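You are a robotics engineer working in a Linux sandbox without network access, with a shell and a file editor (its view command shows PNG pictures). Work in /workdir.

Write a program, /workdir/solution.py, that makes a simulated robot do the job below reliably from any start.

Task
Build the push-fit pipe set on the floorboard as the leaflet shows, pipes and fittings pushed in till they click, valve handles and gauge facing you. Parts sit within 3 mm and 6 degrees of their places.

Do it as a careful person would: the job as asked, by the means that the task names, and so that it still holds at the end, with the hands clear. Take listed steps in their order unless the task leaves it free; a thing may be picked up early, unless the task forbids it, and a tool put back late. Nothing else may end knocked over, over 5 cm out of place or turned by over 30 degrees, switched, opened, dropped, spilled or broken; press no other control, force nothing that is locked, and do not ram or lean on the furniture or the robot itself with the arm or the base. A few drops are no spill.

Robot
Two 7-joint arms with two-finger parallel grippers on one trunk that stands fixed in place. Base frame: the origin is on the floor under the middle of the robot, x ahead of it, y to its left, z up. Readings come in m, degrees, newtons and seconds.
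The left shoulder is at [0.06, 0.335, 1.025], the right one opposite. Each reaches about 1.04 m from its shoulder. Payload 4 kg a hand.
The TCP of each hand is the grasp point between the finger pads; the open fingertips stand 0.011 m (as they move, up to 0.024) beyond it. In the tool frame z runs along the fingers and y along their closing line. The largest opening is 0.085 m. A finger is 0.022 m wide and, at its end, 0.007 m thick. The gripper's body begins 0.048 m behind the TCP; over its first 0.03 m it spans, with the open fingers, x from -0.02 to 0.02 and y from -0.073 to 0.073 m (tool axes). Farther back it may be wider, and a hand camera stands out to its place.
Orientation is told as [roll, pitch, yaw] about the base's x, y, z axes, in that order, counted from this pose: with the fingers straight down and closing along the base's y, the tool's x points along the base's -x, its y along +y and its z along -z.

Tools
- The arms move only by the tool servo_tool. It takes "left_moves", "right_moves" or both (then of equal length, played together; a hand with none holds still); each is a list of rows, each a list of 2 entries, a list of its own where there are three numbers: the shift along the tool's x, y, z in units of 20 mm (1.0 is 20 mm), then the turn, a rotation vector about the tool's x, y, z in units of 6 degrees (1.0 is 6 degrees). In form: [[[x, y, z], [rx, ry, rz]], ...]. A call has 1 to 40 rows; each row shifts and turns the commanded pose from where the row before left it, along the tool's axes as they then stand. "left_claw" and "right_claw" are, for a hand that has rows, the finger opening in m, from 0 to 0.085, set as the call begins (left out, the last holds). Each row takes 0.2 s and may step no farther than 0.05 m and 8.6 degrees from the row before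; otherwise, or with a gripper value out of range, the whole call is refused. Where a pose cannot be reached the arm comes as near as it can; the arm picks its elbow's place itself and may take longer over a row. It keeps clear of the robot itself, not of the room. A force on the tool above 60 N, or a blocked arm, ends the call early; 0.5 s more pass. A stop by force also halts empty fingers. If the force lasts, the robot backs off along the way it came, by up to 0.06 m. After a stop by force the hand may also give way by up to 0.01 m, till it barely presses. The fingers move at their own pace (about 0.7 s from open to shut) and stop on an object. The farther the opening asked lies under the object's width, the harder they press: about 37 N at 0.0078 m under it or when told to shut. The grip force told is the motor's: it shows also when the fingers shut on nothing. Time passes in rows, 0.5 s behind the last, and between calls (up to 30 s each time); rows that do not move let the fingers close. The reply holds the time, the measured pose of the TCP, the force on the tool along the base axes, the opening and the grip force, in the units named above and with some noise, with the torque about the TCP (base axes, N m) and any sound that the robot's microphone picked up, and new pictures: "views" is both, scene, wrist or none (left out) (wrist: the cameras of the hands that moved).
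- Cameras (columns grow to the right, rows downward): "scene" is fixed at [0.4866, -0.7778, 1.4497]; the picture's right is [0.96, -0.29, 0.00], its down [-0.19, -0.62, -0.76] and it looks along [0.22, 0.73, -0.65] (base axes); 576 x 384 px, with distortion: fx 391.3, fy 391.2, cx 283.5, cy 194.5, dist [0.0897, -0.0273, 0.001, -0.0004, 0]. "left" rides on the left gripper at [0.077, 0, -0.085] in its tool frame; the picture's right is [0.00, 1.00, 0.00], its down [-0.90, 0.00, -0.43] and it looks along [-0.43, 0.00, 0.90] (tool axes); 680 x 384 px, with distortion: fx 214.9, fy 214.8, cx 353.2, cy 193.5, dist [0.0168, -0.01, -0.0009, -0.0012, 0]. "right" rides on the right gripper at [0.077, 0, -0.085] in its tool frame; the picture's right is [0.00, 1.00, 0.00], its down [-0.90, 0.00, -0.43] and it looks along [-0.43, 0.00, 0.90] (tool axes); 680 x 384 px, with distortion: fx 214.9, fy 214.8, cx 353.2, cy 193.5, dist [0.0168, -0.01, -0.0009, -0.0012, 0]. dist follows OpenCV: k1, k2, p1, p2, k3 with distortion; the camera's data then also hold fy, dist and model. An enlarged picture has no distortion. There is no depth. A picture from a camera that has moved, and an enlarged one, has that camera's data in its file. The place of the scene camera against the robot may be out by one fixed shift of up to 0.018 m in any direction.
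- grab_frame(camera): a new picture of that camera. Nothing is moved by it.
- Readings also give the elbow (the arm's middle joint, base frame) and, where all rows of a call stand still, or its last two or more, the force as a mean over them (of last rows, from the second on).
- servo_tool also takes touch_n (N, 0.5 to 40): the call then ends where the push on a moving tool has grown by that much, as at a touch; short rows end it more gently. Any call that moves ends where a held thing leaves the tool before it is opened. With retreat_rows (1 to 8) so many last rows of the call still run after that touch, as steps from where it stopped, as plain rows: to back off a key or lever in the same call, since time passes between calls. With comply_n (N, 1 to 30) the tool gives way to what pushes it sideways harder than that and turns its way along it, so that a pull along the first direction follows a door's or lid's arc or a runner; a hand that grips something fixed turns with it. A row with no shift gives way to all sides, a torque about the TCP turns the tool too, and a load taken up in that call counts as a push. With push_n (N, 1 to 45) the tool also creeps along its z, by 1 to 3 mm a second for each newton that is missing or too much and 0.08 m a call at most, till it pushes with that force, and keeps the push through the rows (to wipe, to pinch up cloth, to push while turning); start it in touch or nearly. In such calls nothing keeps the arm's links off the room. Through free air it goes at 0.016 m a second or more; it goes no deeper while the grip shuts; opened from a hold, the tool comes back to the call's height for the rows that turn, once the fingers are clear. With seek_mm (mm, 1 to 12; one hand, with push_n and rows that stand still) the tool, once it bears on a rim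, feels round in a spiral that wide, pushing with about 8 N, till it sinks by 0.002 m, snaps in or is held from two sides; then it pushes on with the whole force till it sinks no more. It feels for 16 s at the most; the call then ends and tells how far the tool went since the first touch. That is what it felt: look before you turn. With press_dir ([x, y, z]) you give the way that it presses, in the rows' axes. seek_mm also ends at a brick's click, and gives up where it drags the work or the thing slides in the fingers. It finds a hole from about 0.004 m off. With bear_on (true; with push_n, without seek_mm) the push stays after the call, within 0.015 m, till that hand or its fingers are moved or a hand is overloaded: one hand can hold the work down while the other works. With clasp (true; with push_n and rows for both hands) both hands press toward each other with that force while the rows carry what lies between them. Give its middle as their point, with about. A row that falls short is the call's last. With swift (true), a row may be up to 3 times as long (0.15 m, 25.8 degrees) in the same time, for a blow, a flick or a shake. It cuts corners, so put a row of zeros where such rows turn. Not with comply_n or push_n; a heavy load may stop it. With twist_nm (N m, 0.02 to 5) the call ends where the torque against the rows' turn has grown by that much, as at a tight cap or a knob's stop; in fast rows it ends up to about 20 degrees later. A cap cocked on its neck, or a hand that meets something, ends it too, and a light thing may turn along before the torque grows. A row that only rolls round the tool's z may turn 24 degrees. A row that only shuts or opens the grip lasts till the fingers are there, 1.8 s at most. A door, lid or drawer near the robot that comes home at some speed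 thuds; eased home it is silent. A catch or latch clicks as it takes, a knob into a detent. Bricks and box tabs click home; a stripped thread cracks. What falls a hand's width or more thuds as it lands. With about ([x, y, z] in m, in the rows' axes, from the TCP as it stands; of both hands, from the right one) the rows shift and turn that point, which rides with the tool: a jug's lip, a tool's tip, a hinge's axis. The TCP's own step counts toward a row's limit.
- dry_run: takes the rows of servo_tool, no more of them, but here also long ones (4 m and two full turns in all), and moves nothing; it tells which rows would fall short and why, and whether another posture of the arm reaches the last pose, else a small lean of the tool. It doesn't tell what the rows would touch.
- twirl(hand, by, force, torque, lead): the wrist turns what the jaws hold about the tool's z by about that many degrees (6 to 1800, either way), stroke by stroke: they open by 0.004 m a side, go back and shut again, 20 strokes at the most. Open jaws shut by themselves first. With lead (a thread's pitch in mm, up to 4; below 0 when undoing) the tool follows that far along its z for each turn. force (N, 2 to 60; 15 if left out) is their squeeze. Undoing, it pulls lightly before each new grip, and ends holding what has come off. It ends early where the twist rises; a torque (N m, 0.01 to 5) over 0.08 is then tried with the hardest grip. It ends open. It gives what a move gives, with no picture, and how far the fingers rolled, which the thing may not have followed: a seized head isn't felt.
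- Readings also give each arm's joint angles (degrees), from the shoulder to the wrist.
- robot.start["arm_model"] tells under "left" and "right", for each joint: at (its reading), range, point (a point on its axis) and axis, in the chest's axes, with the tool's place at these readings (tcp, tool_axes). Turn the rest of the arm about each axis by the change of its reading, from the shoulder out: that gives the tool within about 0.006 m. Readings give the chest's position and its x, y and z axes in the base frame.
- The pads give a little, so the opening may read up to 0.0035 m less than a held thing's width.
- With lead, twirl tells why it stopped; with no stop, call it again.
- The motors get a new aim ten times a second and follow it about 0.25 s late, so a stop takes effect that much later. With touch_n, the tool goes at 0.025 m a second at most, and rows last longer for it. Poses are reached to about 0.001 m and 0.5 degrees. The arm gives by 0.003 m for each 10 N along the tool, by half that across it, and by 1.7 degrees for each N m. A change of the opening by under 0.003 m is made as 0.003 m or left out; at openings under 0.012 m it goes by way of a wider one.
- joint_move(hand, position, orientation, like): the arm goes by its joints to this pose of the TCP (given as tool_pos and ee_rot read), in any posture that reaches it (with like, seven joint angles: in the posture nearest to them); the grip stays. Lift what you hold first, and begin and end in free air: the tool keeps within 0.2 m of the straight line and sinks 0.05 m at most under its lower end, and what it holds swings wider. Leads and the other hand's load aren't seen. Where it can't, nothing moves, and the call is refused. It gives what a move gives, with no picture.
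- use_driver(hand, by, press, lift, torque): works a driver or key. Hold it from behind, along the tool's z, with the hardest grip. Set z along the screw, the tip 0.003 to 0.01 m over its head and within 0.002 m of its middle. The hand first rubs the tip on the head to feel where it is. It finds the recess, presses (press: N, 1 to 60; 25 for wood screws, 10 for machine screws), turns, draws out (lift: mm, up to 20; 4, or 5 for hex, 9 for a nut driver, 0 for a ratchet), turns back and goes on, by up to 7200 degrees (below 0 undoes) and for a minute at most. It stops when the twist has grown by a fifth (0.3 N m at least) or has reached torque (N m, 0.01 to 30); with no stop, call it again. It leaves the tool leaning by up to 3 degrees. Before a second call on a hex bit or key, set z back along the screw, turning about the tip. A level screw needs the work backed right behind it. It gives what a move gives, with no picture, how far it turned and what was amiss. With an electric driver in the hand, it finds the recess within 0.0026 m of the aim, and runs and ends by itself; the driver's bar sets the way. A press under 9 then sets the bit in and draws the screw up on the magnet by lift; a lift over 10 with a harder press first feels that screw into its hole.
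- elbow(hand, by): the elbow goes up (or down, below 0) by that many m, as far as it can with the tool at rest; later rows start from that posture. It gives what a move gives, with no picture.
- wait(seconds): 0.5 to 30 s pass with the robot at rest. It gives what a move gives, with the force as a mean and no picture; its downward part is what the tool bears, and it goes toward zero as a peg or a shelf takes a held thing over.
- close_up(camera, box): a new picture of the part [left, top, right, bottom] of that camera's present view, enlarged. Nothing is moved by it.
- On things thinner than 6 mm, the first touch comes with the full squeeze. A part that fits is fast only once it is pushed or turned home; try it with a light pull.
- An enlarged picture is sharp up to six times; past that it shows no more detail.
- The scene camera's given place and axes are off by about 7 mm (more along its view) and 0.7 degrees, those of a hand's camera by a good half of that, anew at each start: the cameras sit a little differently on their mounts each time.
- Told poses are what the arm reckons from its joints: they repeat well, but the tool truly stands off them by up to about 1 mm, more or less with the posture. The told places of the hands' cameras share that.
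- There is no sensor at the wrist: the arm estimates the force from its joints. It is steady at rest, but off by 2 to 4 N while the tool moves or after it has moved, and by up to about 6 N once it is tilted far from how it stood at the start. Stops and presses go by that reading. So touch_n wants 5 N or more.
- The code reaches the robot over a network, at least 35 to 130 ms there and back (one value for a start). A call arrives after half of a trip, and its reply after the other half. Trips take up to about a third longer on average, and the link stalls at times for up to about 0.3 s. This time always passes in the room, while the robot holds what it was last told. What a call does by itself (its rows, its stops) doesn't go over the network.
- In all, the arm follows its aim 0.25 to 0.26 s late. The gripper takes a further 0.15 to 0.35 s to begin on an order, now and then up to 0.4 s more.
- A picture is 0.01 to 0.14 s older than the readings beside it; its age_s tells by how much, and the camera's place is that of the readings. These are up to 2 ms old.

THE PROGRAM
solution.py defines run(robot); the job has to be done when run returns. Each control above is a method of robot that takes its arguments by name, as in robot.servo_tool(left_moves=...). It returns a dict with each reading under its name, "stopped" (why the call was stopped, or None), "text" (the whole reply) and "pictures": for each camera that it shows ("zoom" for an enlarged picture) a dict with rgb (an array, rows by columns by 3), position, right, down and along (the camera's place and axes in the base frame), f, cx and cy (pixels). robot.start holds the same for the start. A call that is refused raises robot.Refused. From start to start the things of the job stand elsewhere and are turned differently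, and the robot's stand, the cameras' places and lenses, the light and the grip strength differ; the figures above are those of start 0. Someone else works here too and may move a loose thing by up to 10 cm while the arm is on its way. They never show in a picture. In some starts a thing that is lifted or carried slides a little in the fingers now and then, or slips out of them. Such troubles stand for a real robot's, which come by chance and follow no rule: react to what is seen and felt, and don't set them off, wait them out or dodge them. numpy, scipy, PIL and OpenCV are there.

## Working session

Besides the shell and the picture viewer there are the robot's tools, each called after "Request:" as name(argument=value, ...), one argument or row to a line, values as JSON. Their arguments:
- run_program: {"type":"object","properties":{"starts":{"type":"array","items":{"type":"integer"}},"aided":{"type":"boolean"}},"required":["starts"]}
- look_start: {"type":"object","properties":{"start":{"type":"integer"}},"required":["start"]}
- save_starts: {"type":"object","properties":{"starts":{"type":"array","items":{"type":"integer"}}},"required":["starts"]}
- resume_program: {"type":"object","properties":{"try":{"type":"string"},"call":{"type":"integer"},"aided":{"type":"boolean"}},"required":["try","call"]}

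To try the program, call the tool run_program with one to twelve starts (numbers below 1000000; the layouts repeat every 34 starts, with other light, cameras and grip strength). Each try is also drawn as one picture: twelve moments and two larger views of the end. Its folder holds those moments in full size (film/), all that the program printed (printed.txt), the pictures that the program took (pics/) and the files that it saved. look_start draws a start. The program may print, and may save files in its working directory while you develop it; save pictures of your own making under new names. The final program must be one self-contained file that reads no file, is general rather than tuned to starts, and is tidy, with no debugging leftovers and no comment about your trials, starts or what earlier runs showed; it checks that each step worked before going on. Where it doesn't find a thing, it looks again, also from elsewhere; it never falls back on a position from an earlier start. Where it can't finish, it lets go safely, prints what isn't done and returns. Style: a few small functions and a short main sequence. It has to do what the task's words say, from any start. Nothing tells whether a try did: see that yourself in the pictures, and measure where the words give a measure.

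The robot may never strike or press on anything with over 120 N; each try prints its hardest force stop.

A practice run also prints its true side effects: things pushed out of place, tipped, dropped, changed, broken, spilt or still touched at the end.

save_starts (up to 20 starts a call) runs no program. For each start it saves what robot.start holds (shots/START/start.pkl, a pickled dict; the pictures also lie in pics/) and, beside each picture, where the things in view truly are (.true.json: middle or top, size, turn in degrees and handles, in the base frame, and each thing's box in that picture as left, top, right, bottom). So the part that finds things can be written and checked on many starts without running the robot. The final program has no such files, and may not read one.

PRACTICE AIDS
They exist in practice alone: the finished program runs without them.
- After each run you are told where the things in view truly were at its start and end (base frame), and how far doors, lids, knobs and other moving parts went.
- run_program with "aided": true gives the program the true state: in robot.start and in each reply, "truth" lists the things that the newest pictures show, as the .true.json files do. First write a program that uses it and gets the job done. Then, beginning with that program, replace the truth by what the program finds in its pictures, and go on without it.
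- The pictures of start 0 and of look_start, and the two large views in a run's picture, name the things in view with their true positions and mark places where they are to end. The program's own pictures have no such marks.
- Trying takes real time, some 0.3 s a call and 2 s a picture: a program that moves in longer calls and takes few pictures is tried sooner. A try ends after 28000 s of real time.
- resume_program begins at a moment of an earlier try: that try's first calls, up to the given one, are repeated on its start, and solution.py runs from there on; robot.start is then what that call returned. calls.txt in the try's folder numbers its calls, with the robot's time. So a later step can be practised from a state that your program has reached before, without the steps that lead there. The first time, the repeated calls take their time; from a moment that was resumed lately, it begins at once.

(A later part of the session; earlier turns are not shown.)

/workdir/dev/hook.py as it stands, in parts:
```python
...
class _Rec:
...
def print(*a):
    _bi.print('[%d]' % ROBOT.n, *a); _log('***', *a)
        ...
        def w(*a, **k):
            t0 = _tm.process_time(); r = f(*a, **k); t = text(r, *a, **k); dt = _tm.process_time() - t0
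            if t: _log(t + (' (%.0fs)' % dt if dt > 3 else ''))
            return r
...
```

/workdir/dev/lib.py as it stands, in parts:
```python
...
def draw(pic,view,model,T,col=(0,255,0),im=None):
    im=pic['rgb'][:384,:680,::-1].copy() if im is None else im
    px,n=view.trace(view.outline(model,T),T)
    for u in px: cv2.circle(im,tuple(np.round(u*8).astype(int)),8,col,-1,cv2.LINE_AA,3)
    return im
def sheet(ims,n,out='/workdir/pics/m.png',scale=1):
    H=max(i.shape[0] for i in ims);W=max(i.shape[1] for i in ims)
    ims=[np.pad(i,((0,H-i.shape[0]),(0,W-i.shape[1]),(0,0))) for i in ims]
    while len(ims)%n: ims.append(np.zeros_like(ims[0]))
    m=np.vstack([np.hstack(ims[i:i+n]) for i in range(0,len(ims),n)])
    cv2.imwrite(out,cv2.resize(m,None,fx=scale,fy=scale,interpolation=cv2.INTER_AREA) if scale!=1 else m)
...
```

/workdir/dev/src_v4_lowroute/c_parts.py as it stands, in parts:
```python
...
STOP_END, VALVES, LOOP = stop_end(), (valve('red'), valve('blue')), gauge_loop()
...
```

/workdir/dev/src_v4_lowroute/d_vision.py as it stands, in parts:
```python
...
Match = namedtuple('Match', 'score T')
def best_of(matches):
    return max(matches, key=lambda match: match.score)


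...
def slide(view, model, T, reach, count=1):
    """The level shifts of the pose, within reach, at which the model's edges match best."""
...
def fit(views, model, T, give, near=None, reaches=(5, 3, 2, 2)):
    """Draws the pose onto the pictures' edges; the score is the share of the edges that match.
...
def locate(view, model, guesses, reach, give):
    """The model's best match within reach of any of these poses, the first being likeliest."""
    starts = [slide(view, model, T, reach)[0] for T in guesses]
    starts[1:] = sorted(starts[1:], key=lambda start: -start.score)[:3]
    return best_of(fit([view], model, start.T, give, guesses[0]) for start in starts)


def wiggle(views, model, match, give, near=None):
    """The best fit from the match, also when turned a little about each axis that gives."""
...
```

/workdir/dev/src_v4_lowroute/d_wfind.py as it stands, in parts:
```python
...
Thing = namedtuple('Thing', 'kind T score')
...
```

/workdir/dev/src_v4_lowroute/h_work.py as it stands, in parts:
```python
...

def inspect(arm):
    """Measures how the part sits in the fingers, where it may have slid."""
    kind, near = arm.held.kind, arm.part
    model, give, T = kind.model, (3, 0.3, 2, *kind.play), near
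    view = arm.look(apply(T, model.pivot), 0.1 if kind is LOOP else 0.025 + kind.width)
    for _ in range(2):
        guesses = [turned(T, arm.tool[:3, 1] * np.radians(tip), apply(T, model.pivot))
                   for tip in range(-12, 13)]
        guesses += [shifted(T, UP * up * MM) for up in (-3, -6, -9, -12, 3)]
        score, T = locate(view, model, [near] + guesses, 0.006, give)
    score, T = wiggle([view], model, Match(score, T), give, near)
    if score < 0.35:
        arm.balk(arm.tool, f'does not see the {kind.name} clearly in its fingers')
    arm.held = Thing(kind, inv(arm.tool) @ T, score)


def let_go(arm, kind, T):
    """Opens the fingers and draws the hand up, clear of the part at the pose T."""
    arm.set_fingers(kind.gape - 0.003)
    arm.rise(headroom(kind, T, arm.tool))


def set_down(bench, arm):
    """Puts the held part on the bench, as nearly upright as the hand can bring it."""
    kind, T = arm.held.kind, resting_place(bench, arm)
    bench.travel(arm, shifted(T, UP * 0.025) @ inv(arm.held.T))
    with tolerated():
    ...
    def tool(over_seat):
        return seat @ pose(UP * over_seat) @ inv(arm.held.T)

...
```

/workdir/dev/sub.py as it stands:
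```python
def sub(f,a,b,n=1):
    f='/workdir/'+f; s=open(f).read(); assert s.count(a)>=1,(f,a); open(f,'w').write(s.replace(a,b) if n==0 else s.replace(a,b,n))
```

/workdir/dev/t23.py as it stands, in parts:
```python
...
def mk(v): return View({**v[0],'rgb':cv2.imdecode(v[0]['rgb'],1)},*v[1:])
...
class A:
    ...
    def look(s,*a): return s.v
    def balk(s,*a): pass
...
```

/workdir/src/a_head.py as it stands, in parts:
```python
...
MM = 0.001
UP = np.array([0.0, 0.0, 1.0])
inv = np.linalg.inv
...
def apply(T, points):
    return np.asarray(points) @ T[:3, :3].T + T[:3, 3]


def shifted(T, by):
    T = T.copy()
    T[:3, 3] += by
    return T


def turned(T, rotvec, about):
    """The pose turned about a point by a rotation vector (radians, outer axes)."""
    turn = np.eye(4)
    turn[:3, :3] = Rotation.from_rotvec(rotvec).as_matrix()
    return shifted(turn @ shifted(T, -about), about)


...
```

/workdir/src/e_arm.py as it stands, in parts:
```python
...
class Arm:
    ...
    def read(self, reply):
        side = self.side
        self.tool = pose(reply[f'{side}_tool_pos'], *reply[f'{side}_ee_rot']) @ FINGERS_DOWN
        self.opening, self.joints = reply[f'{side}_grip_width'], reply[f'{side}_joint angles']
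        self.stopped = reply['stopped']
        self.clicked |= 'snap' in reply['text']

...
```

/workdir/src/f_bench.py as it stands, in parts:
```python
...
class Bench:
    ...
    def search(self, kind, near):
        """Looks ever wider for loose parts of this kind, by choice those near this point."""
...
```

```bash
cd /workdir && python3 - <<'E'
exec(open('dev/sub.py').read())
s=open('src/h_work.py').read(); a=s.index('def inspect(arm):'); b=s.index('def let_go')
open('src/h_work.py','w').write(s[:a]+'''def inspect(arm):
    """Measures how the part sits in the fingers, where it may have slid or tipped."""
    def tipped(T, degrees):
        return turned(T, arm.tool[:3, 1] * np.radians(degrees), apply(T, model.pivot))

    def follow(near):
        match = Match(0, near)
        for _ in range(2):
            guesses = [tipped(match.T, degrees) for degrees in range(-12, 13)]
            guesses += [shifted(match.T, UP * up * MM) for up in (-3, -6, -9, -12, 3)]
            match = locate(view, model, [near] + guesses, 0.006, give)
        return wiggle([view], model, match, give, near)

    kind = arm.held.kind
    model, give = kind.model, (3, 0.3, 2, *kind.play)
    view = arm.look(apply(arm.part, model.pivot), 0.1 if kind is LOOP else 0.025 + kind.width)
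    match = follow(arm.part)
    if match.score < 0.6:
        other = best_of(follow(tipped(arm.part, degrees)) for degrees in (-32, -16, 16, 32))
        match = follow(other.T) if other.score > match.score + 0.1 else match
    if match.score < 0.35:
        arm.balk(arm.tool, f'does not see the {kind.name} clearly in its fingers')
    arm.held = Thing(kind, inv(arm.tool) @ match.T, match.score)


'''+s[b:])
E
export OMP_NUM_THREADS=1 OPENBLAS_NUM_THREADS=1; time python3 dev/t23.py dev/inspbig.pk | sed 's/(old[^)]*)//' | cut -c1-200; python3 dev/t23.py dev/insp105.pk >/dev/null
```

```text
034_start81 160 wide collar    l44 score 0.68 (0.68) foot [ 0.8  0.  -0.3] r [ 0.2 -8.6  0. ]  tilt 7.9 true 12 err [-0.3 -1.8  1.1]
034_start81 226 thin collar    l25 score 0.85 (0.41) foot [-2.4  0.   1.1] r [ 0.3 25.5 -0.2]  tilt 25.5 true 25 err [-0.5  1.3  0.3]
034_start81 229 thin collar    l26 score 0.88 (0.40) foot [-0.2  0.2  2.8] r [ 0.5 24.6 -0.2]  tilt 24.5 true 24 err [-0.5  1.3  0.4]
034_start81 233 thin collar    l25 score 0.85 (0.42) foot [-2.2  0.   2.7] r [ 0.2 24.6 -0.1]  tilt 24.7 true 24 err [-0.7  1.3 -0.4]
034_start81 236 thin collar    l25 score 0.88 (0.42) foot [-0.1  0.1  2.7] r [ 0.4 24.6 -0.1]  tilt 24.7 true 24 err [-0.8  1.4 -0.4]
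034_start81 240 thin collar    l25 score 0.86 (0.43) foot [-0.2  0.1  2.8] r [ 0.4 25.6 -0.1]  tilt 25.4 true 25 err [-0.4  1.   0.3]
034_start81 292 thin insert    l25 score 0.64 (0.52) foot [-7.5 -0.1 -0.1] r [ 0.  15.6 -0.1]  tilt 15.9 true 4 err [-2.6 -3.3  0.1]
034_start81 295 thin insert    l25 score 0.50 (0.50) foot [0.1 0.  0.4] r [ 0.   0.1 -0. ]  tilt 0.2 true 4 err [ 0.5 -1.2  1.4]
034_start82 175 wide collar    l45 score 0.78 (0.43) foot [-1.7 -0.2  0.5] r [-1.1 15.   0.1]  tilt 15.2 true 15 err [-0.6 -0.5 -0.5]
034_start83 134 thin collar    l25 score 0.79 (0.40) foot [-3.   0.   1.8] r [ 0.4 37.8 -0.1]  tilt 37.9 true 38 err [ 0.1  0.5 -0.1]
034_start83 137 thin collar    l29 score 0.85 (0.45) foot [-1.2 -0.1  2.2] r [ 0.2 34.2 -0.1]  tilt 34.4 true 34 err [-0.2  0.1  0.4]
034_start83 141 thin collar    l31 score 0.82 (0.42) foot [-1.1 -0.   2.6] r [ 0.2 32.5 -0.2]  tilt 32.7 true 32 err [-0.4  0.3  0.4]
034_start83 144 thin collar    l31 score 0.84 (0.43) foot [-1.1  0.   2.6] r [ 0.2 32.2 -0.2]  tilt 32.0 true 32 err [-0.6 -0.  -0.2]
034_start83 148 thin collar    l31 score 0.85 (0.44) foot [-1.   0.   2.8] r [ 0.1 32.  -0.2]  tilt 32.3 true 32 err [-0.   0.7 -0.2]
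034_start83 231 wide collar    l34 score 0.81 (0.41) foot [-2.3  0.1  1.1] r [ 1.  25.6 -0.2]  tilt 26.2 true 26 err [ 0.1  0.2 -0. ]
034_start83 234 wide collar    l33 score 0.81 (0.48) foot [-1.  -0.1  1.8] r [ 0.8 28.2 -0.2]  tilt 27.9 true 27 err [-0.1  0.7  0.3]
034_start83 238 wide collar    l31 score 0.81 (0.45) foot [-0.6 -0.1  2.6] r [ 0.8 29.4 -0.3]  tilt 29.5 true 29 err [-0.6  0.4 -0.1]
034_start83 241 wide collar    l31 score 0.83 (0.46) foot [-0.6 -0.   2.4] r [ 0.7 29.7 -0.2]  tilt 29.7 true 29 err [0.2 0.2 0.2]
034_start83 245 wide collar    l31 score 0.79 (0.44) foot [-0.6 -0.   2.6] r [ 1.  30.3 -0.4]  tilt 30.0 true 30 err [-0.2  0.6  0.2]
035_start105 1030 gauge loop     l36 score 0.43 (0.00) foot [ 9.4  0.7 -2.6] r [0.4 0.7 0.1]  tilt 0.8 true None err [0. 0. 0.]
035_start105 1033 gauge loop     l36 score 0.48 (0.00) foot [-3.3  2.6  2. ] r [1.8 7.7 1.2]  tilt 7.5 true None err [0. 0. 0.]
23 rms turn [ 0.523 13.284  0.285] old [0.074 2.505 0.   ] foot [2.743 0.547 1.343] old [0.91  0.058 0.635] err [0.606 1.048 0.43 ] score 0.74
real	0m44.880s
user	1m26.552s
sys	0m0.315s
```

View /workdir/pics/m.png

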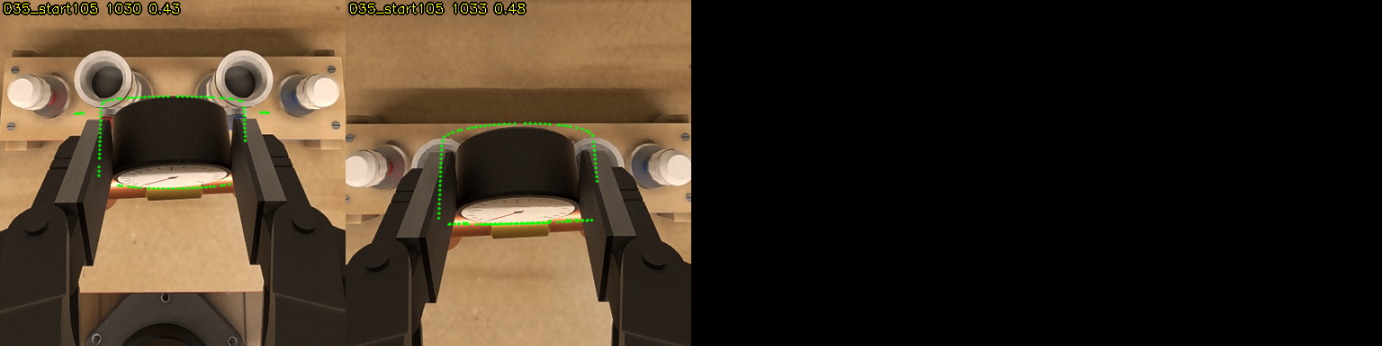

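```bash
cd /workdir && export OMP_NUM_THREADS=1 OPENBLAS_NUM_THREADS=1; cat > /tmp/b.py <<'E'
import sys; sys.argv=['x','dev/insp105.pk']
exec(open('/workdir/dev/t23.py').read().split("def one")[0])
ims=[]
for e in E:
    v=mk(e['view']); m=LOOP.model; T0=e['T']; t0=time.process_time()
    S=[(slide(v,m,shifted(turned(T0,e['tool'][:3,1]*np.radians(tip),apply(T0,m.pivot)),UP*up*MM),0.02)[0],tip,up) for tip in range(-40,41,4) for up in range(-30,7,4)]
    print(time.process_time()-t0,len(S)); S.sort(key=lambda s:-s[0].score)
    R=[]
    for s,tip,up in S[:8]:
        f=fit([v],m,s.T,(3,0.3,2,3,2,1)); R.append(f); D=inv(T0)@f.T
        print(tip,up,'%.2f %.2f'%(s.score,f.score),np.round((apply(D,m.pivot)-m.pivot)*1000,1),np.round(np.degrees(Rotation.from_matrix(D[:3,:3]).as_rotvec()),1),'pivot in tool',np.round(apply(inv(e['tool'])@f.T,m.pivot)*1000,1))
    ims.append(draw({'rgb':v.rgb},v,m,best_of(R).T)); print('prior pivot in tool',apply(inv(e['tool'])@T0,m.pivot)*1000)
sheet(ims,2)
E
python3 /tmp/b.py; grep -h "inspect" runs/0{28,29,30,31}*/log.txt | sed 's/[][]/ /g' | awk '{d=sqrt($5*$5+$7*$7); if (d>2.5 || $10>3 || $10<-3) print}' | head -50
```

```text
2.411395947 210
-12 -10 0.90 0.44 [  7.6   0.3 -10.9] [ 0.4 11.9 -0.6] pivot in tool [ 1.   0.  16.5]
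-8 -10 0.88 0.52 [ 7.8  0.5 -9.1] [0.1 7.9 1.6] pivot in tool [ 2.3 -0.2 15.2]
-8 -30 0.86 0.47 [ 10.1   0.9 -29.2] [-0.   7.1 -0.6] pivot in tool [-7.5 -0.7 32.9]
-12 6 0.85 0.30 [-14.    2.3   5.4] [-0.1 11.8 -0.2] pivot in tool [-7.1 -2.  -9.2]
-20 -30 0.85 0.82 [  7.4   0.5 -29. ] [-0.3 18.1  1.9] pivot in tool [-9.6 -0.3 31.2]
-12 -30 0.84 0.56 [ 10.1   0.8 -31. ] [-0.5 10.1 -0.3] pivot in tool [-8.6 -0.6 34.4]
-4 -10 0.83 0.48 [ 8.9  1.2 -8.4] [-0.   3.7  0.5] pivot in tool [ 3.5 -0.9 15.2]
-12 -14 0.83 0.54 [  7.6   0.7 -17.3] [ 0.8 14.1 -0.1] pivot in tool [-2.7 -0.5 21.8]
prior pivot in tool [1.18  0.307 3.271]
2.5145433719999994 210
-4 -18 0.95 0.36 [ 12.2  -2.7 -18.3] [-0.1  3.9  0.2] pivot in tool [ 0.5  3.  25.2]
-4 -14 0.93 0.61 [ 11.7   2.3 -13.7] [-0.1  3.7  0.1] pivot in tool [ 2.8 -2.  21.2]
-4 -2 0.90 0.50 [10.4 -4.2 -1. ] [ 0.   3.6 -0.4] pivot in tool [ 9.   4.5 10.1]
-12 -6 0.87 0.31 [ 7.6  1.6 -6.8] [-0.4 10.8 -0.1] pivot in tool [ 3.4 -1.3 13.2]
-8 -18 0.87 0.50 [ 10.9  -1.1 -18.7] [-0.   7.9  0.2] pivot in tool [-0.8  1.3 24.8]
-4 -6 0.87 0.36 [10.5 10.5 -5.7] [ 0.   4.6 -0.1] pivot in tool [  6.5 -10.2  14. ]
-4 -22 0.87 0.44 [ 12.9  -2.4 -23.5] [0.1 3.9 0.2] pivot in tool [-2.   2.7 29.9]
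-8 -14 0.86 0.59 [ 10.8   0.8 -13.9] [-0.1  6.5  0.8] pivot in tool [ 1.9 -0.5 20.9]
prior pivot in tool [1.18  0.307 3.271]
 113    inspect  0.61 d -2.6 -0.1  0.8  r  0.1  0.1 -0.  
 789    inspect  0.78 d -3.6  0.1  2.4  r -0.   0.3  0.  
  79    inspect  0.57 d  3.   0.1 -0.2  r 0.  0.8 0.  
 239    inspect  0.83 d  2.5 -0.1 -2.1  r -0.3  1.9  0.  
 424    inspect  0.24 d -3.7 -0.4 -0.3  r -0.1  0.3  0.  
 353    inspect  0.70 d -0.9  0.1  0.1  r -0.  -5.1 -0.  
 524    inspect  0.60 d  2.7  0.5 -0.2  r 0.1 0.2 0.  
 545    inspect  0.61 d 2.5 0.  0.1  r 0.2 0.  0.  
 112    inspect  0.86 d -3.1 -0.2  1.4  r -0.3  7.   0.  
  62    inspect  0.00 d -5786.3   167.   -274.9  r -0. -0.  0. 
 240    inspect  0.89 d -0.7  0.  -3.7  r 0.  4.1 0.  
```

View /workdir/pics/m.png

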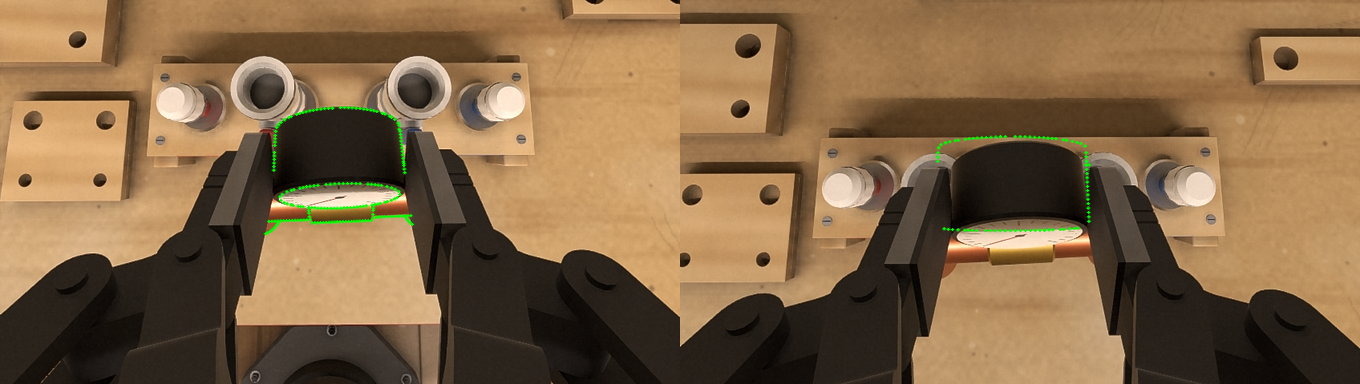

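```bash
cd /workdir && python3 - <<'E'
exec(open('dev/sub.py').read())
sub('src/h_work.py','''    if match.score < 0.6:
        other = best_of(follow(tipped(arm.part, degrees)) for degrees in (-32, -16, 16, 32))
        match = follow(other.T) if other.score > match.score + 0.1 else match
''','''    if match.score < 0.55:
        other = best_of(follow(shifted(tipped(arm.part, degrees), -UP * sag))
                        for degrees in range(-32, 33, 16) for sag in np.arange(0, 0.03, 0.01)
                        if sag < kind.height / 2)
        match = follow(other.T) if other.score > match.score + 0.2 else match
''')
E
export OMP_NUM_THREADS=1 OPENBLAS_NUM_THREADS=1; time python3 dev/t23.py dev/inspbig.pk insert,loop,wide | sed 's/(old[^)]*)//' | cut -c1-200
python3 - <<'E'
import glob,re,collections
S=collections.defaultdict(list); I=collections.defaultdict(list)
for f in glob.glob('/workdir/runs/0[23]*/log.txt'):
    if int(f.split('/')[-2][:3])<26: continue
    L=open(f).read().split('\n'); kind=None; last=None
    for l in L:
        m=re.match(r' *\d+ (\w[\w ]*?) at \[',l)
        if m: kind=m[1].split()[-1]
        m=re.search(r'feel short ([\d.]+) (touch)?.*foot\[(.*)\]',l)
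        if m: last=(float(m[1]),bool(m[2]),float(m[3].split()[2]))
        m=re.search(r'inspect  ([\d.]+)',l)
        if m and int(f.split('/')[-2][:3])>=33: I[kind].append(float(m[1]))
        m=re.search(r'press clicks (\d).*foot\[(.*)\]',l)
        if m and last: S[kind].append((*last,int(m[1]),float(m[2].split()[2]),f.split('/')[-2],l[:5]))
import numpy as np
for k,v in S.items():
    print(k,len(v),'short',np.percentile([a[0] for a in v],[0,5,50,95]),'no touch',[a for a in v if not a[1]][:4],sum(not a[1] for a in v),'no click',sum(not a[3] for a in v))
for k,v in I.items(): print(k,len(v),np.percentile(v,[0,2,10,50]))
E
```

```text
034_start81 160 wide collar    l44 score 0.68 (0.68) foot [ 0.8  0.  -0.3] r [ 0.2 -8.6  0. ]  tilt 7.9 true 12 err [-0.3 -1.8  1.1]
034_start81 295 thin insert    l25 score 0.50 (0.50) foot [0.1 0.  0.4] r [ 0.   0.1 -0. ]  tilt 0.2 true 4 err [ 0.5 -1.2  1.4]
034_start82 175 wide collar    l45 score 0.78 (0.43) foot [-1.7 -0.2  0.5] r [-1.1 15.   0.1]  tilt 15.2 true 15 err [-0.6 -0.5 -0.5]
034_start83 231 wide collar    l34 score 0.81 (0.41) foot [-2.3  0.1  1.1] r [ 1.  25.6 -0.2]  tilt 26.2 true 26 err [ 0.1  0.2 -0. ]
034_start83 234 wide collar    l33 score 0.81 (0.48) foot [-1.  -0.1  1.8] r [ 0.8 28.2 -0.2]  tilt 27.9 true 27 err [-0.1  0.7  0.3]
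034_start83 238 wide collar    l31 score 0.81 (0.45) foot [-0.6 -0.1  2.6] r [ 0.8 29.4 -0.3]  tilt 29.5 true 29 err [-0.6  0.4 -0.1]
034_start83 241 wide collar    l31 score 0.83 (0.46) foot [-0.6 -0.   2.4] r [ 0.7 29.7 -0.2]  tilt 29.7 true 29 err [0.2 0.2 0.2]
034_start83 245 wide collar    l31 score 0.79 (0.44) foot [-0.6 -0.   2.6] r [ 1.  30.3 -0.4]  tilt 30.0 true 30 err [-0.2  0.6  0.2]
035_start105 1030 gauge loop     l36 score 0.87 (0.00) foot [-20.1  -0.4 -24.3] r [-0.3 18.   2.2]  tilt 18.0 true None err [0. 0. 0.]
035_start105 1033 gauge loop     l36 score 0.82 (0.00) foot [-22.5  -0.6 -23.8] r [-0.3 19.5  2.2]  tilt 19.1 true None err [0. 0. 0.]
13 rms turn [ 0.597 13.636  0.836] old [0.074 3.065 0.   ] foot [7.544 0.186 9.13 ] old [0.465 0.051 0.696] err [0.388 0.75  0.518] score 0.71
pipe 129 short [ 3.2   3.94  4.6  34.96] no touch [(4.8, False, 765.9, 1, 764.7, '031_start76', '  53 '), (5.1, False, 765.6, 1, 764.5, '031_start76', '  75 '), (4.6, False, 765.6, 1, 764.3, '031_start76', ' 136 '), (4.8, False, 765.7, 1, 764.7, '031_start76', ' 158 ')] 93 no click 0
end 56 short [ 2.6    2.8    3.7   17.275] no touch [(3.3, False, 835.7, 1, 834.3, '031_start76', ' 361 '), (3.9, False, 836.2, 1, 834.5, '031_start77', ' 314 '), (3.6, False, 835.9, 1, 833.3, '031_start77', ' 339 '), (2.9, False, 835.8, 1, 830.6, '030_start50', ' 523 ')] 44 no click 0
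valve 46 short [ 2.3    3.125  3.95  19.375] no touch [(3.2, False, 856.0, 1, 855.0, '031_start76', ' 441 '), (3.4, False, 856.1, 1, 854.8, '031_start76', ' 464 '), (4.1, False, 856.9, 1, 855.7, '031_start77', ' 363 '), (4.0, False, 856.9, 1, 855.4, '031_start77', ' 388 ')] 41 no click 0
loop 23 short [1.1  4.5  5.1  5.87] no touch [(5.0, False, 908.3, 1, 905.8, '031_start76', ' 597 '), (5.3, False, 908.4, 1, 906.8, '031_start77', ' 411 '), (4.5, False, 908.0, 1, 905.6, '030_start50', ' 700 '), (5.2, False, 908.3, 1, 906.3, '030_start48', ' 748 ')] 19 no click 1
collar 5 short [53.5  53.56 73.7  77.64] no touch [] 0 no click 5
pipe 99 [0.61   0.6496 0.698  0.77  ]
collar 118 [0.4   0.41  0.447 0.84 ]
insert 96 [0.29  0.389 0.51  0.72 ]
end 30 [0.76  0.76  0.799 0.825]
valve 45 [0.17   0.6452 0.72   0.74  ]
loop 11 [0.44 0.49 0.69 0.83]
real	0m43.009s
user	1m22.625s
sys	0m0.241s
```

```bash
cd /workdir && ls src dev runs | head -150 && wc -l src/*.py
```

```text
dev:
arm0.py
ba1.pkl
ba1.py
base.py
drop1.py
drop2.py
drop3.py
drop4.py
drop5.py
drops.pk
drops.py
e1.py
e10.py
e2.py
e3.py
e4.py
e5.py
e6.py
e7.py
e8.py
e9.py
e9h.py
ex024.pk
ex073.pk
falls.pk
falls.py
fing1.py
fits021.pk
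h1.py
hook.py
hook_v1.py
insp031.pk
insp034.pk
insp105.pk
inspbig.pk
lib.py
m1.py
mk_drops.py
mk_ex.py
mk_fits.py
mk_insp.py
models0.py
mont.py
mounts.pkl
off1.py
pipes.pk
prof.py
refine.py
refine2.py
replay.py
resume.py
s1.py
src_v1
src_v2a
src_v3
src_v3b
src_v4_lowroute
src_v4a
sub.py
t1.py
t10.py
t11.py
t12.py
t13.py
t14.py
t15.py
t16.py
t17.py
t18.py
t19.py
t2.py
t20.py
t21.py
t22.py
t23.py
t24.py
t25.py
t26.py
t3.py
t4.py
t5.py
t6.py
t7.py
t8.py
t9.py
valves.pk
yaw1.py

runs:
002_start1
003_start0
004_start0
005_start0
006_start0
007_start0
008_start0
008_start1
008_start3
008_start4
009_start0
010_start0
010_start5
010_start9
011_start9
012_start9
013_start1
014_start1
015_start1
016_start2
016_start7
017_start0
017_start1
017_start12
017_start15
017_start3
017_start4
017_start6
017_start8
018_start4
019_start4
020_start0
020_start4
020_start7
021_start0
021_start1
021_start10
021_start16
021_start2
021_start3
021_start5
021_start6
021_start8
021_start9
022_start34
022_start35
022_start36
022_start37
022_start38
022_start39
023_start34
023_start41
024_start35
024_start36
024_start37
024_start38
024_start39
024_start40
025_start37
026_start37
   81 src/a_head.py
  189 src/b_models.py
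  140 src/c_parts.py
  235 src/d_vision.py
  128 src/d_wfind.py
  140 src/e_arm.py
  201 src/f_bench.py
  162 src/g_plan.py
  243 src/h_work.py
 1519 total
```

```bash
cd /workdir && cat src/h_work.py
```

```text
# ---------------------------------------------------------------- handling a part

def headroom(kind, T, tool):
    """How far the hand must rise for its fingertips to be well over the part at the pose T."""
    return (apply(T, kind.model.skin)[:, 2].max() + 0.015
            - apply(tool, hand_points(kind.width))[:, 2].min())


def measure(arm, kind, model, T):
    """The match of a part that should be at the pose T, right under the hand."""
    view = arm.look(apply(T, model.pivot), 0.12 if kind is LOOP else 0.075)
    guesses, give = [shifted(T, UP * up * MM) for up in (0, -4, 4, 8, 12)], at_rest(kind, 3)
    return wiggle([view], model, locate(view, model, guesses, 0.005, give), give, T)


def pick(bench, kind, plan):
    """Takes a last look at the part, closes the fingers on it and lifts it."""
    _, arm, T, grasp, _ = plan
    above = UP * headroom(kind, T, T @ grasp)
    bench.travel(arm, shifted(T @ grasp, above), claw=gape(kind, plan))
    score, T = measure(arm, kind, kind.model.but(low=kind.sunk * (tilt(T) < 30)), T)
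    if score < 0.45:
        arm.balk(plan.T @ grasp, f'does not see the {kind.name} where it was')
    arm.move(shifted(T @ grasp, above))
    if arm.feel(T @ grasp) > 0.004:
        arm.balk(T @ grasp, f'met something on its way to the {kind.name}')
    arm.set_fingers(0)
    if not -0.007 < arm.opening - kind.width < 0.004:
        arm.set_fingers(max(gape(kind, plan), arm.opening + 0.004))
        arm.balk(T @ grasp, f'missed the {kind.name}')
    bench.forget(Thing(kind, T, score))
    held = inv(arm.tool) @ T
    arm.held = Thing(kind, shifted(held, apply(held, kind.model.pivot) * (0, -1, 0)), score)
    out = T[:3, 2] if tilt(T) < 35 else UP
    arm.move(shifted(arm.tool, out * (kind.sunk + 0.01)), step=0.007)


def sweep(bench, thing, plan):
    """Pushes a part that the fingers cannot get round out into the open."""
    _, arm, T, grasp, _ = plan
    above = UP * headroom(thing.kind, thing.T, T @ grasp)
    bench.travel(arm, shifted(T @ grasp, above), claw=0)
    bench.forget(thing)
    arm.parted = apply(T, (SWEEP, 0, 0))
    if arm.feel(T @ grasp) > 0.006:
        arm.balk(T @ grasp, f'met something on its way behind the {thing.kind.name}')
    arm.feel(shifted(arm.tool, SWEEP * T[:3, 0]))
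    arm.move(shifted(arm.tool, above - 0.005 * T[:3, 0]), step=0.02)


def inspect(arm):
    """Measures how the part sits in the fingers, where it may have slid or tipped."""
    def tipped(T, degrees):
        return turned(T, arm.tool[:3, 1] * np.radians(degrees), apply(T, model.pivot))

    def follow(near):
        match = Match(0, near)
        for _ in range(2):
            guesses = [tipped(match.T, degrees) for degrees in range(-12, 13)]
            guesses += [shifted(match.T, UP * up * MM) for up in (-3, -6, -9, -12, 3)]
            match = locate(view, model, [near] + guesses, 0.006, give)
        return wiggle([view], model, match, give, near)

    kind = arm.held.kind
    model, give = kind.model, (3, 0.3, 2, *kind.play)
    view = arm.look(apply(arm.part, model.pivot), 0.1 if kind is LOOP else 0.025 + kind.width)
    match = follow(arm.part)
    if match.score < 0.55:
        other = best_of(follow(shifted(tipped(arm.part, degrees), -UP * sag))
                        for degrees in range(-32, 33, 16) for sag in np.arange(0, 0.03, 0.01)
                        if sag < kind.height / 2)
        match = follow(other.T) if other.score > match.score + 0.2 else match
    if match.score < 0.35:
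        arm.balk(arm.tool, f'does not see the {kind.name} clearly in its fingers')
    arm.held = Thing(kind, inv(arm.tool) @ match.T, match.score)


def let_go(arm, kind, T):
    """Opens the fingers and draws the hand up, clear of the part at the pose T."""
    arm.set_fingers(kind.gape - 0.003)
    arm.rise(headroom(kind, T, arm.tool))


def set_down(bench, arm):
    """Puts the held part on the bench, as nearly upright as the hand can bring it."""
    kind, T = arm.held.kind, resting_place(bench, arm)
    bench.travel(arm, shifted(T, UP * 0.025) @ inv(arm.held.T))
    with tolerated():
        inspect(arm)
    arm.move(shifted(T, UP * 0.012) @ inv(arm.held.T))
    arm.feel(shifted(T, UP * -0.004) @ inv(arm.held.T))
    let_go(arm, kind, T)


# ---------------------------------------------------------------- fitting a part

def aim(bench, arm, step, seat):
    """The seat's pose, set right by a look at the mouth that the part is to enter."""
    wide = step.kind is LOOP or step.host is BOARD
    view = arm.look(apply(seat, UP * step.depth), 0.1 if wide else 0.06)
    score, T = locate(view, step.host, [bench.board], 0.004, (3, 3, 0.3, 0.01, 0.01, 0.05))
    if score < 0.4:
        arm.balk(arm.tool, f'does not see the place for the {step.kind.name} clearly')
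    return T @ inv(bench.board) @ seat


def square_up(arm, seat):
    """Turns a valve that rests on its pipe to face front, since the click will lock it."""
    for _ in range(3):
        inspect(arm)
        askew = turn_between(arm.part, seat)[2]
        if abs(askew) < np.radians(1.5):
            return
        arm.move(turned(arm.tool, UP * askew, seat[:3, 3]))


def enter(arm, step, seat):
    """Brings the held part over the mouth, down into it and home."""
    def tool(over_seat):
        return seat @ pose(UP * over_seat) @ inv(arm.held.T)

    def height():
        return arm.part[2, 3] - seat[2, 3]

    kind, caught = step.kind, min(step.depth - 0.006, 0.028)
    arm.move(tool(step.depth + 0.015))
    inspect(arm)
    arm.move(tool(step.depth + 0.004), step=0.006)
    arm.feel(tool(kind.drop - 0.003 * kind.clicks))
    if height() > caught and kind.clicks:
        arm.bear_down(8, seek_mm=5)
    if height() > caught:
        arm.balk(arm.tool, f'did not get the {kind.name} in')
    if kind in VALVES and not arm.clicked:
        square_up(arm, seat)
    if kind.clicks:
        arm.press(26, 32, 40)
    elif height() > kind.drop + 0.003:
        arm.press(8)


def press_on(bench, arm, kind, T):
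    """Pushes a part that stands too high with the tips of the half-shut fingers."""
    opening, tool = 0.55 * kind.width, leaning((0, 0, 0), 30)
    corner = apply(tool, (-0.008, 0, fingertip(opening)))
    tool = shifted(tool, apply(T, UP * kind.height) - corner)
    bench.travel(arm, shifted(tool, UP * 0.015), claw=opening)
    arm.feel(shifted(tool, UP * -0.008))
    arm.press(*((26, 32, 40) if kind.clicks else (10,)))
    arm.move(shifted(arm.tool, UP * 0.035), claw=kind.gape)


def settle(bench, arm, step, seat):
    """Makes sure that the part, now let go, is home."""
    kind = step.kind
    model = kind.model.but(covers=step.host.solids_at(inv(step.seat)))
    for slack in (0.003, 0.004, 0.005):
        score, T = measure(arm, kind, model, seat)
        if arm.clicked or (score > 0.45 and not kind.clicks and T[2, 3] < seat[2, 3] + slack):
            return
        if score > 0.45:
            press_on(bench, arm, kind, T)
        else:
            arm.move(shifted(arm.tool, (-0.01, 0, 0.015)))
    raise Trouble(f'the {kind.name} is not home')


def place(bench, arm, step):
    """Fits the held part in its seat and lets go of it."""
    seat = seating(bench, arm, step, inv(arm.held.T)).T
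    bench.travel(arm, seat @ pose((-0.045, 0, step.depth + 0.02)) @ inv(arm.held.T))
    inspect(arm)
    seat, arm.clicked = aim(bench, arm, step, seat), False
    try:
        enter(arm, step, seat)
    except Trouble as trouble:
        if arm.held and not arm.clicked:
            raise
        print(trouble)
    let_go(arm, step.kind, seat)
    settle(bench, arm, step, seat)
    bench.built.append(Thing(step.kind, bench.board @ step.seat, 1))
    arm.parted = None


# ---------------------------------------------------------------- the job

def build(bench, step):
    """Does one step of the leaflet, and tries again where something goes wrong."""
    tries, misses = 0, 0
    for arm in bench.arms:
        arm.balked = []
    for attempt in range(15):
        arm = next((arm for arm in bench.arms if arm.held), None)
        if attempt:
            bench.upset.add(step.kind)
        with tolerated():
            if not arm:
                thing = next(bench.search(step.kind, apply(bench.board, step.seat[:3, 3])), None)
                if not thing:
                    break
                plan = plan_for(bench, step, thing, reluctance=25 - 10 * misses)
                if plan.aim == 'sweep':
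                    misses = min(misses, 1) - 1
                    sweep(bench, thing, plan)
                    continue
                arm, tries, misses = plan.arm, 3 * (plan.aim == 'fit'), misses + 1
                pick(bench, step.kind, plan)
                misses = 0
            elif arm.wound_up:
                bench.park(arm)
            tries -= 1
            if tries >= 0:
                place(bench, arm, step)
                return
            set_down(bench, arm)
    raise Trouble(f'the {step.kind.name} could not be fitted')


def withdraw(bench):
    """Puts down what a hand still holds and takes both hands away from the work."""
    for arm in bench.arms:
        with tolerated():
            if arm.held:
                set_down(bench, arm)
        with tolerated():
            bench.park(arm)


def run(robot):
    arms, steps, bench = [Arm(robot, side) for side in ('left', 'right')], leaflet(), None
    with tolerated():
        for arm in arms:
            arm.wake()
        bench = Bench(arms, steps)
        for step in steps:
            build(bench, step)
    if bench:
        withdraw(bench)
    missing = [step.kind.name for step in steps[len(bench.built) if bench else 0:]]
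    print('not fitted: ' + ', '.join(missing) if missing else 'the pipe set is built')
```

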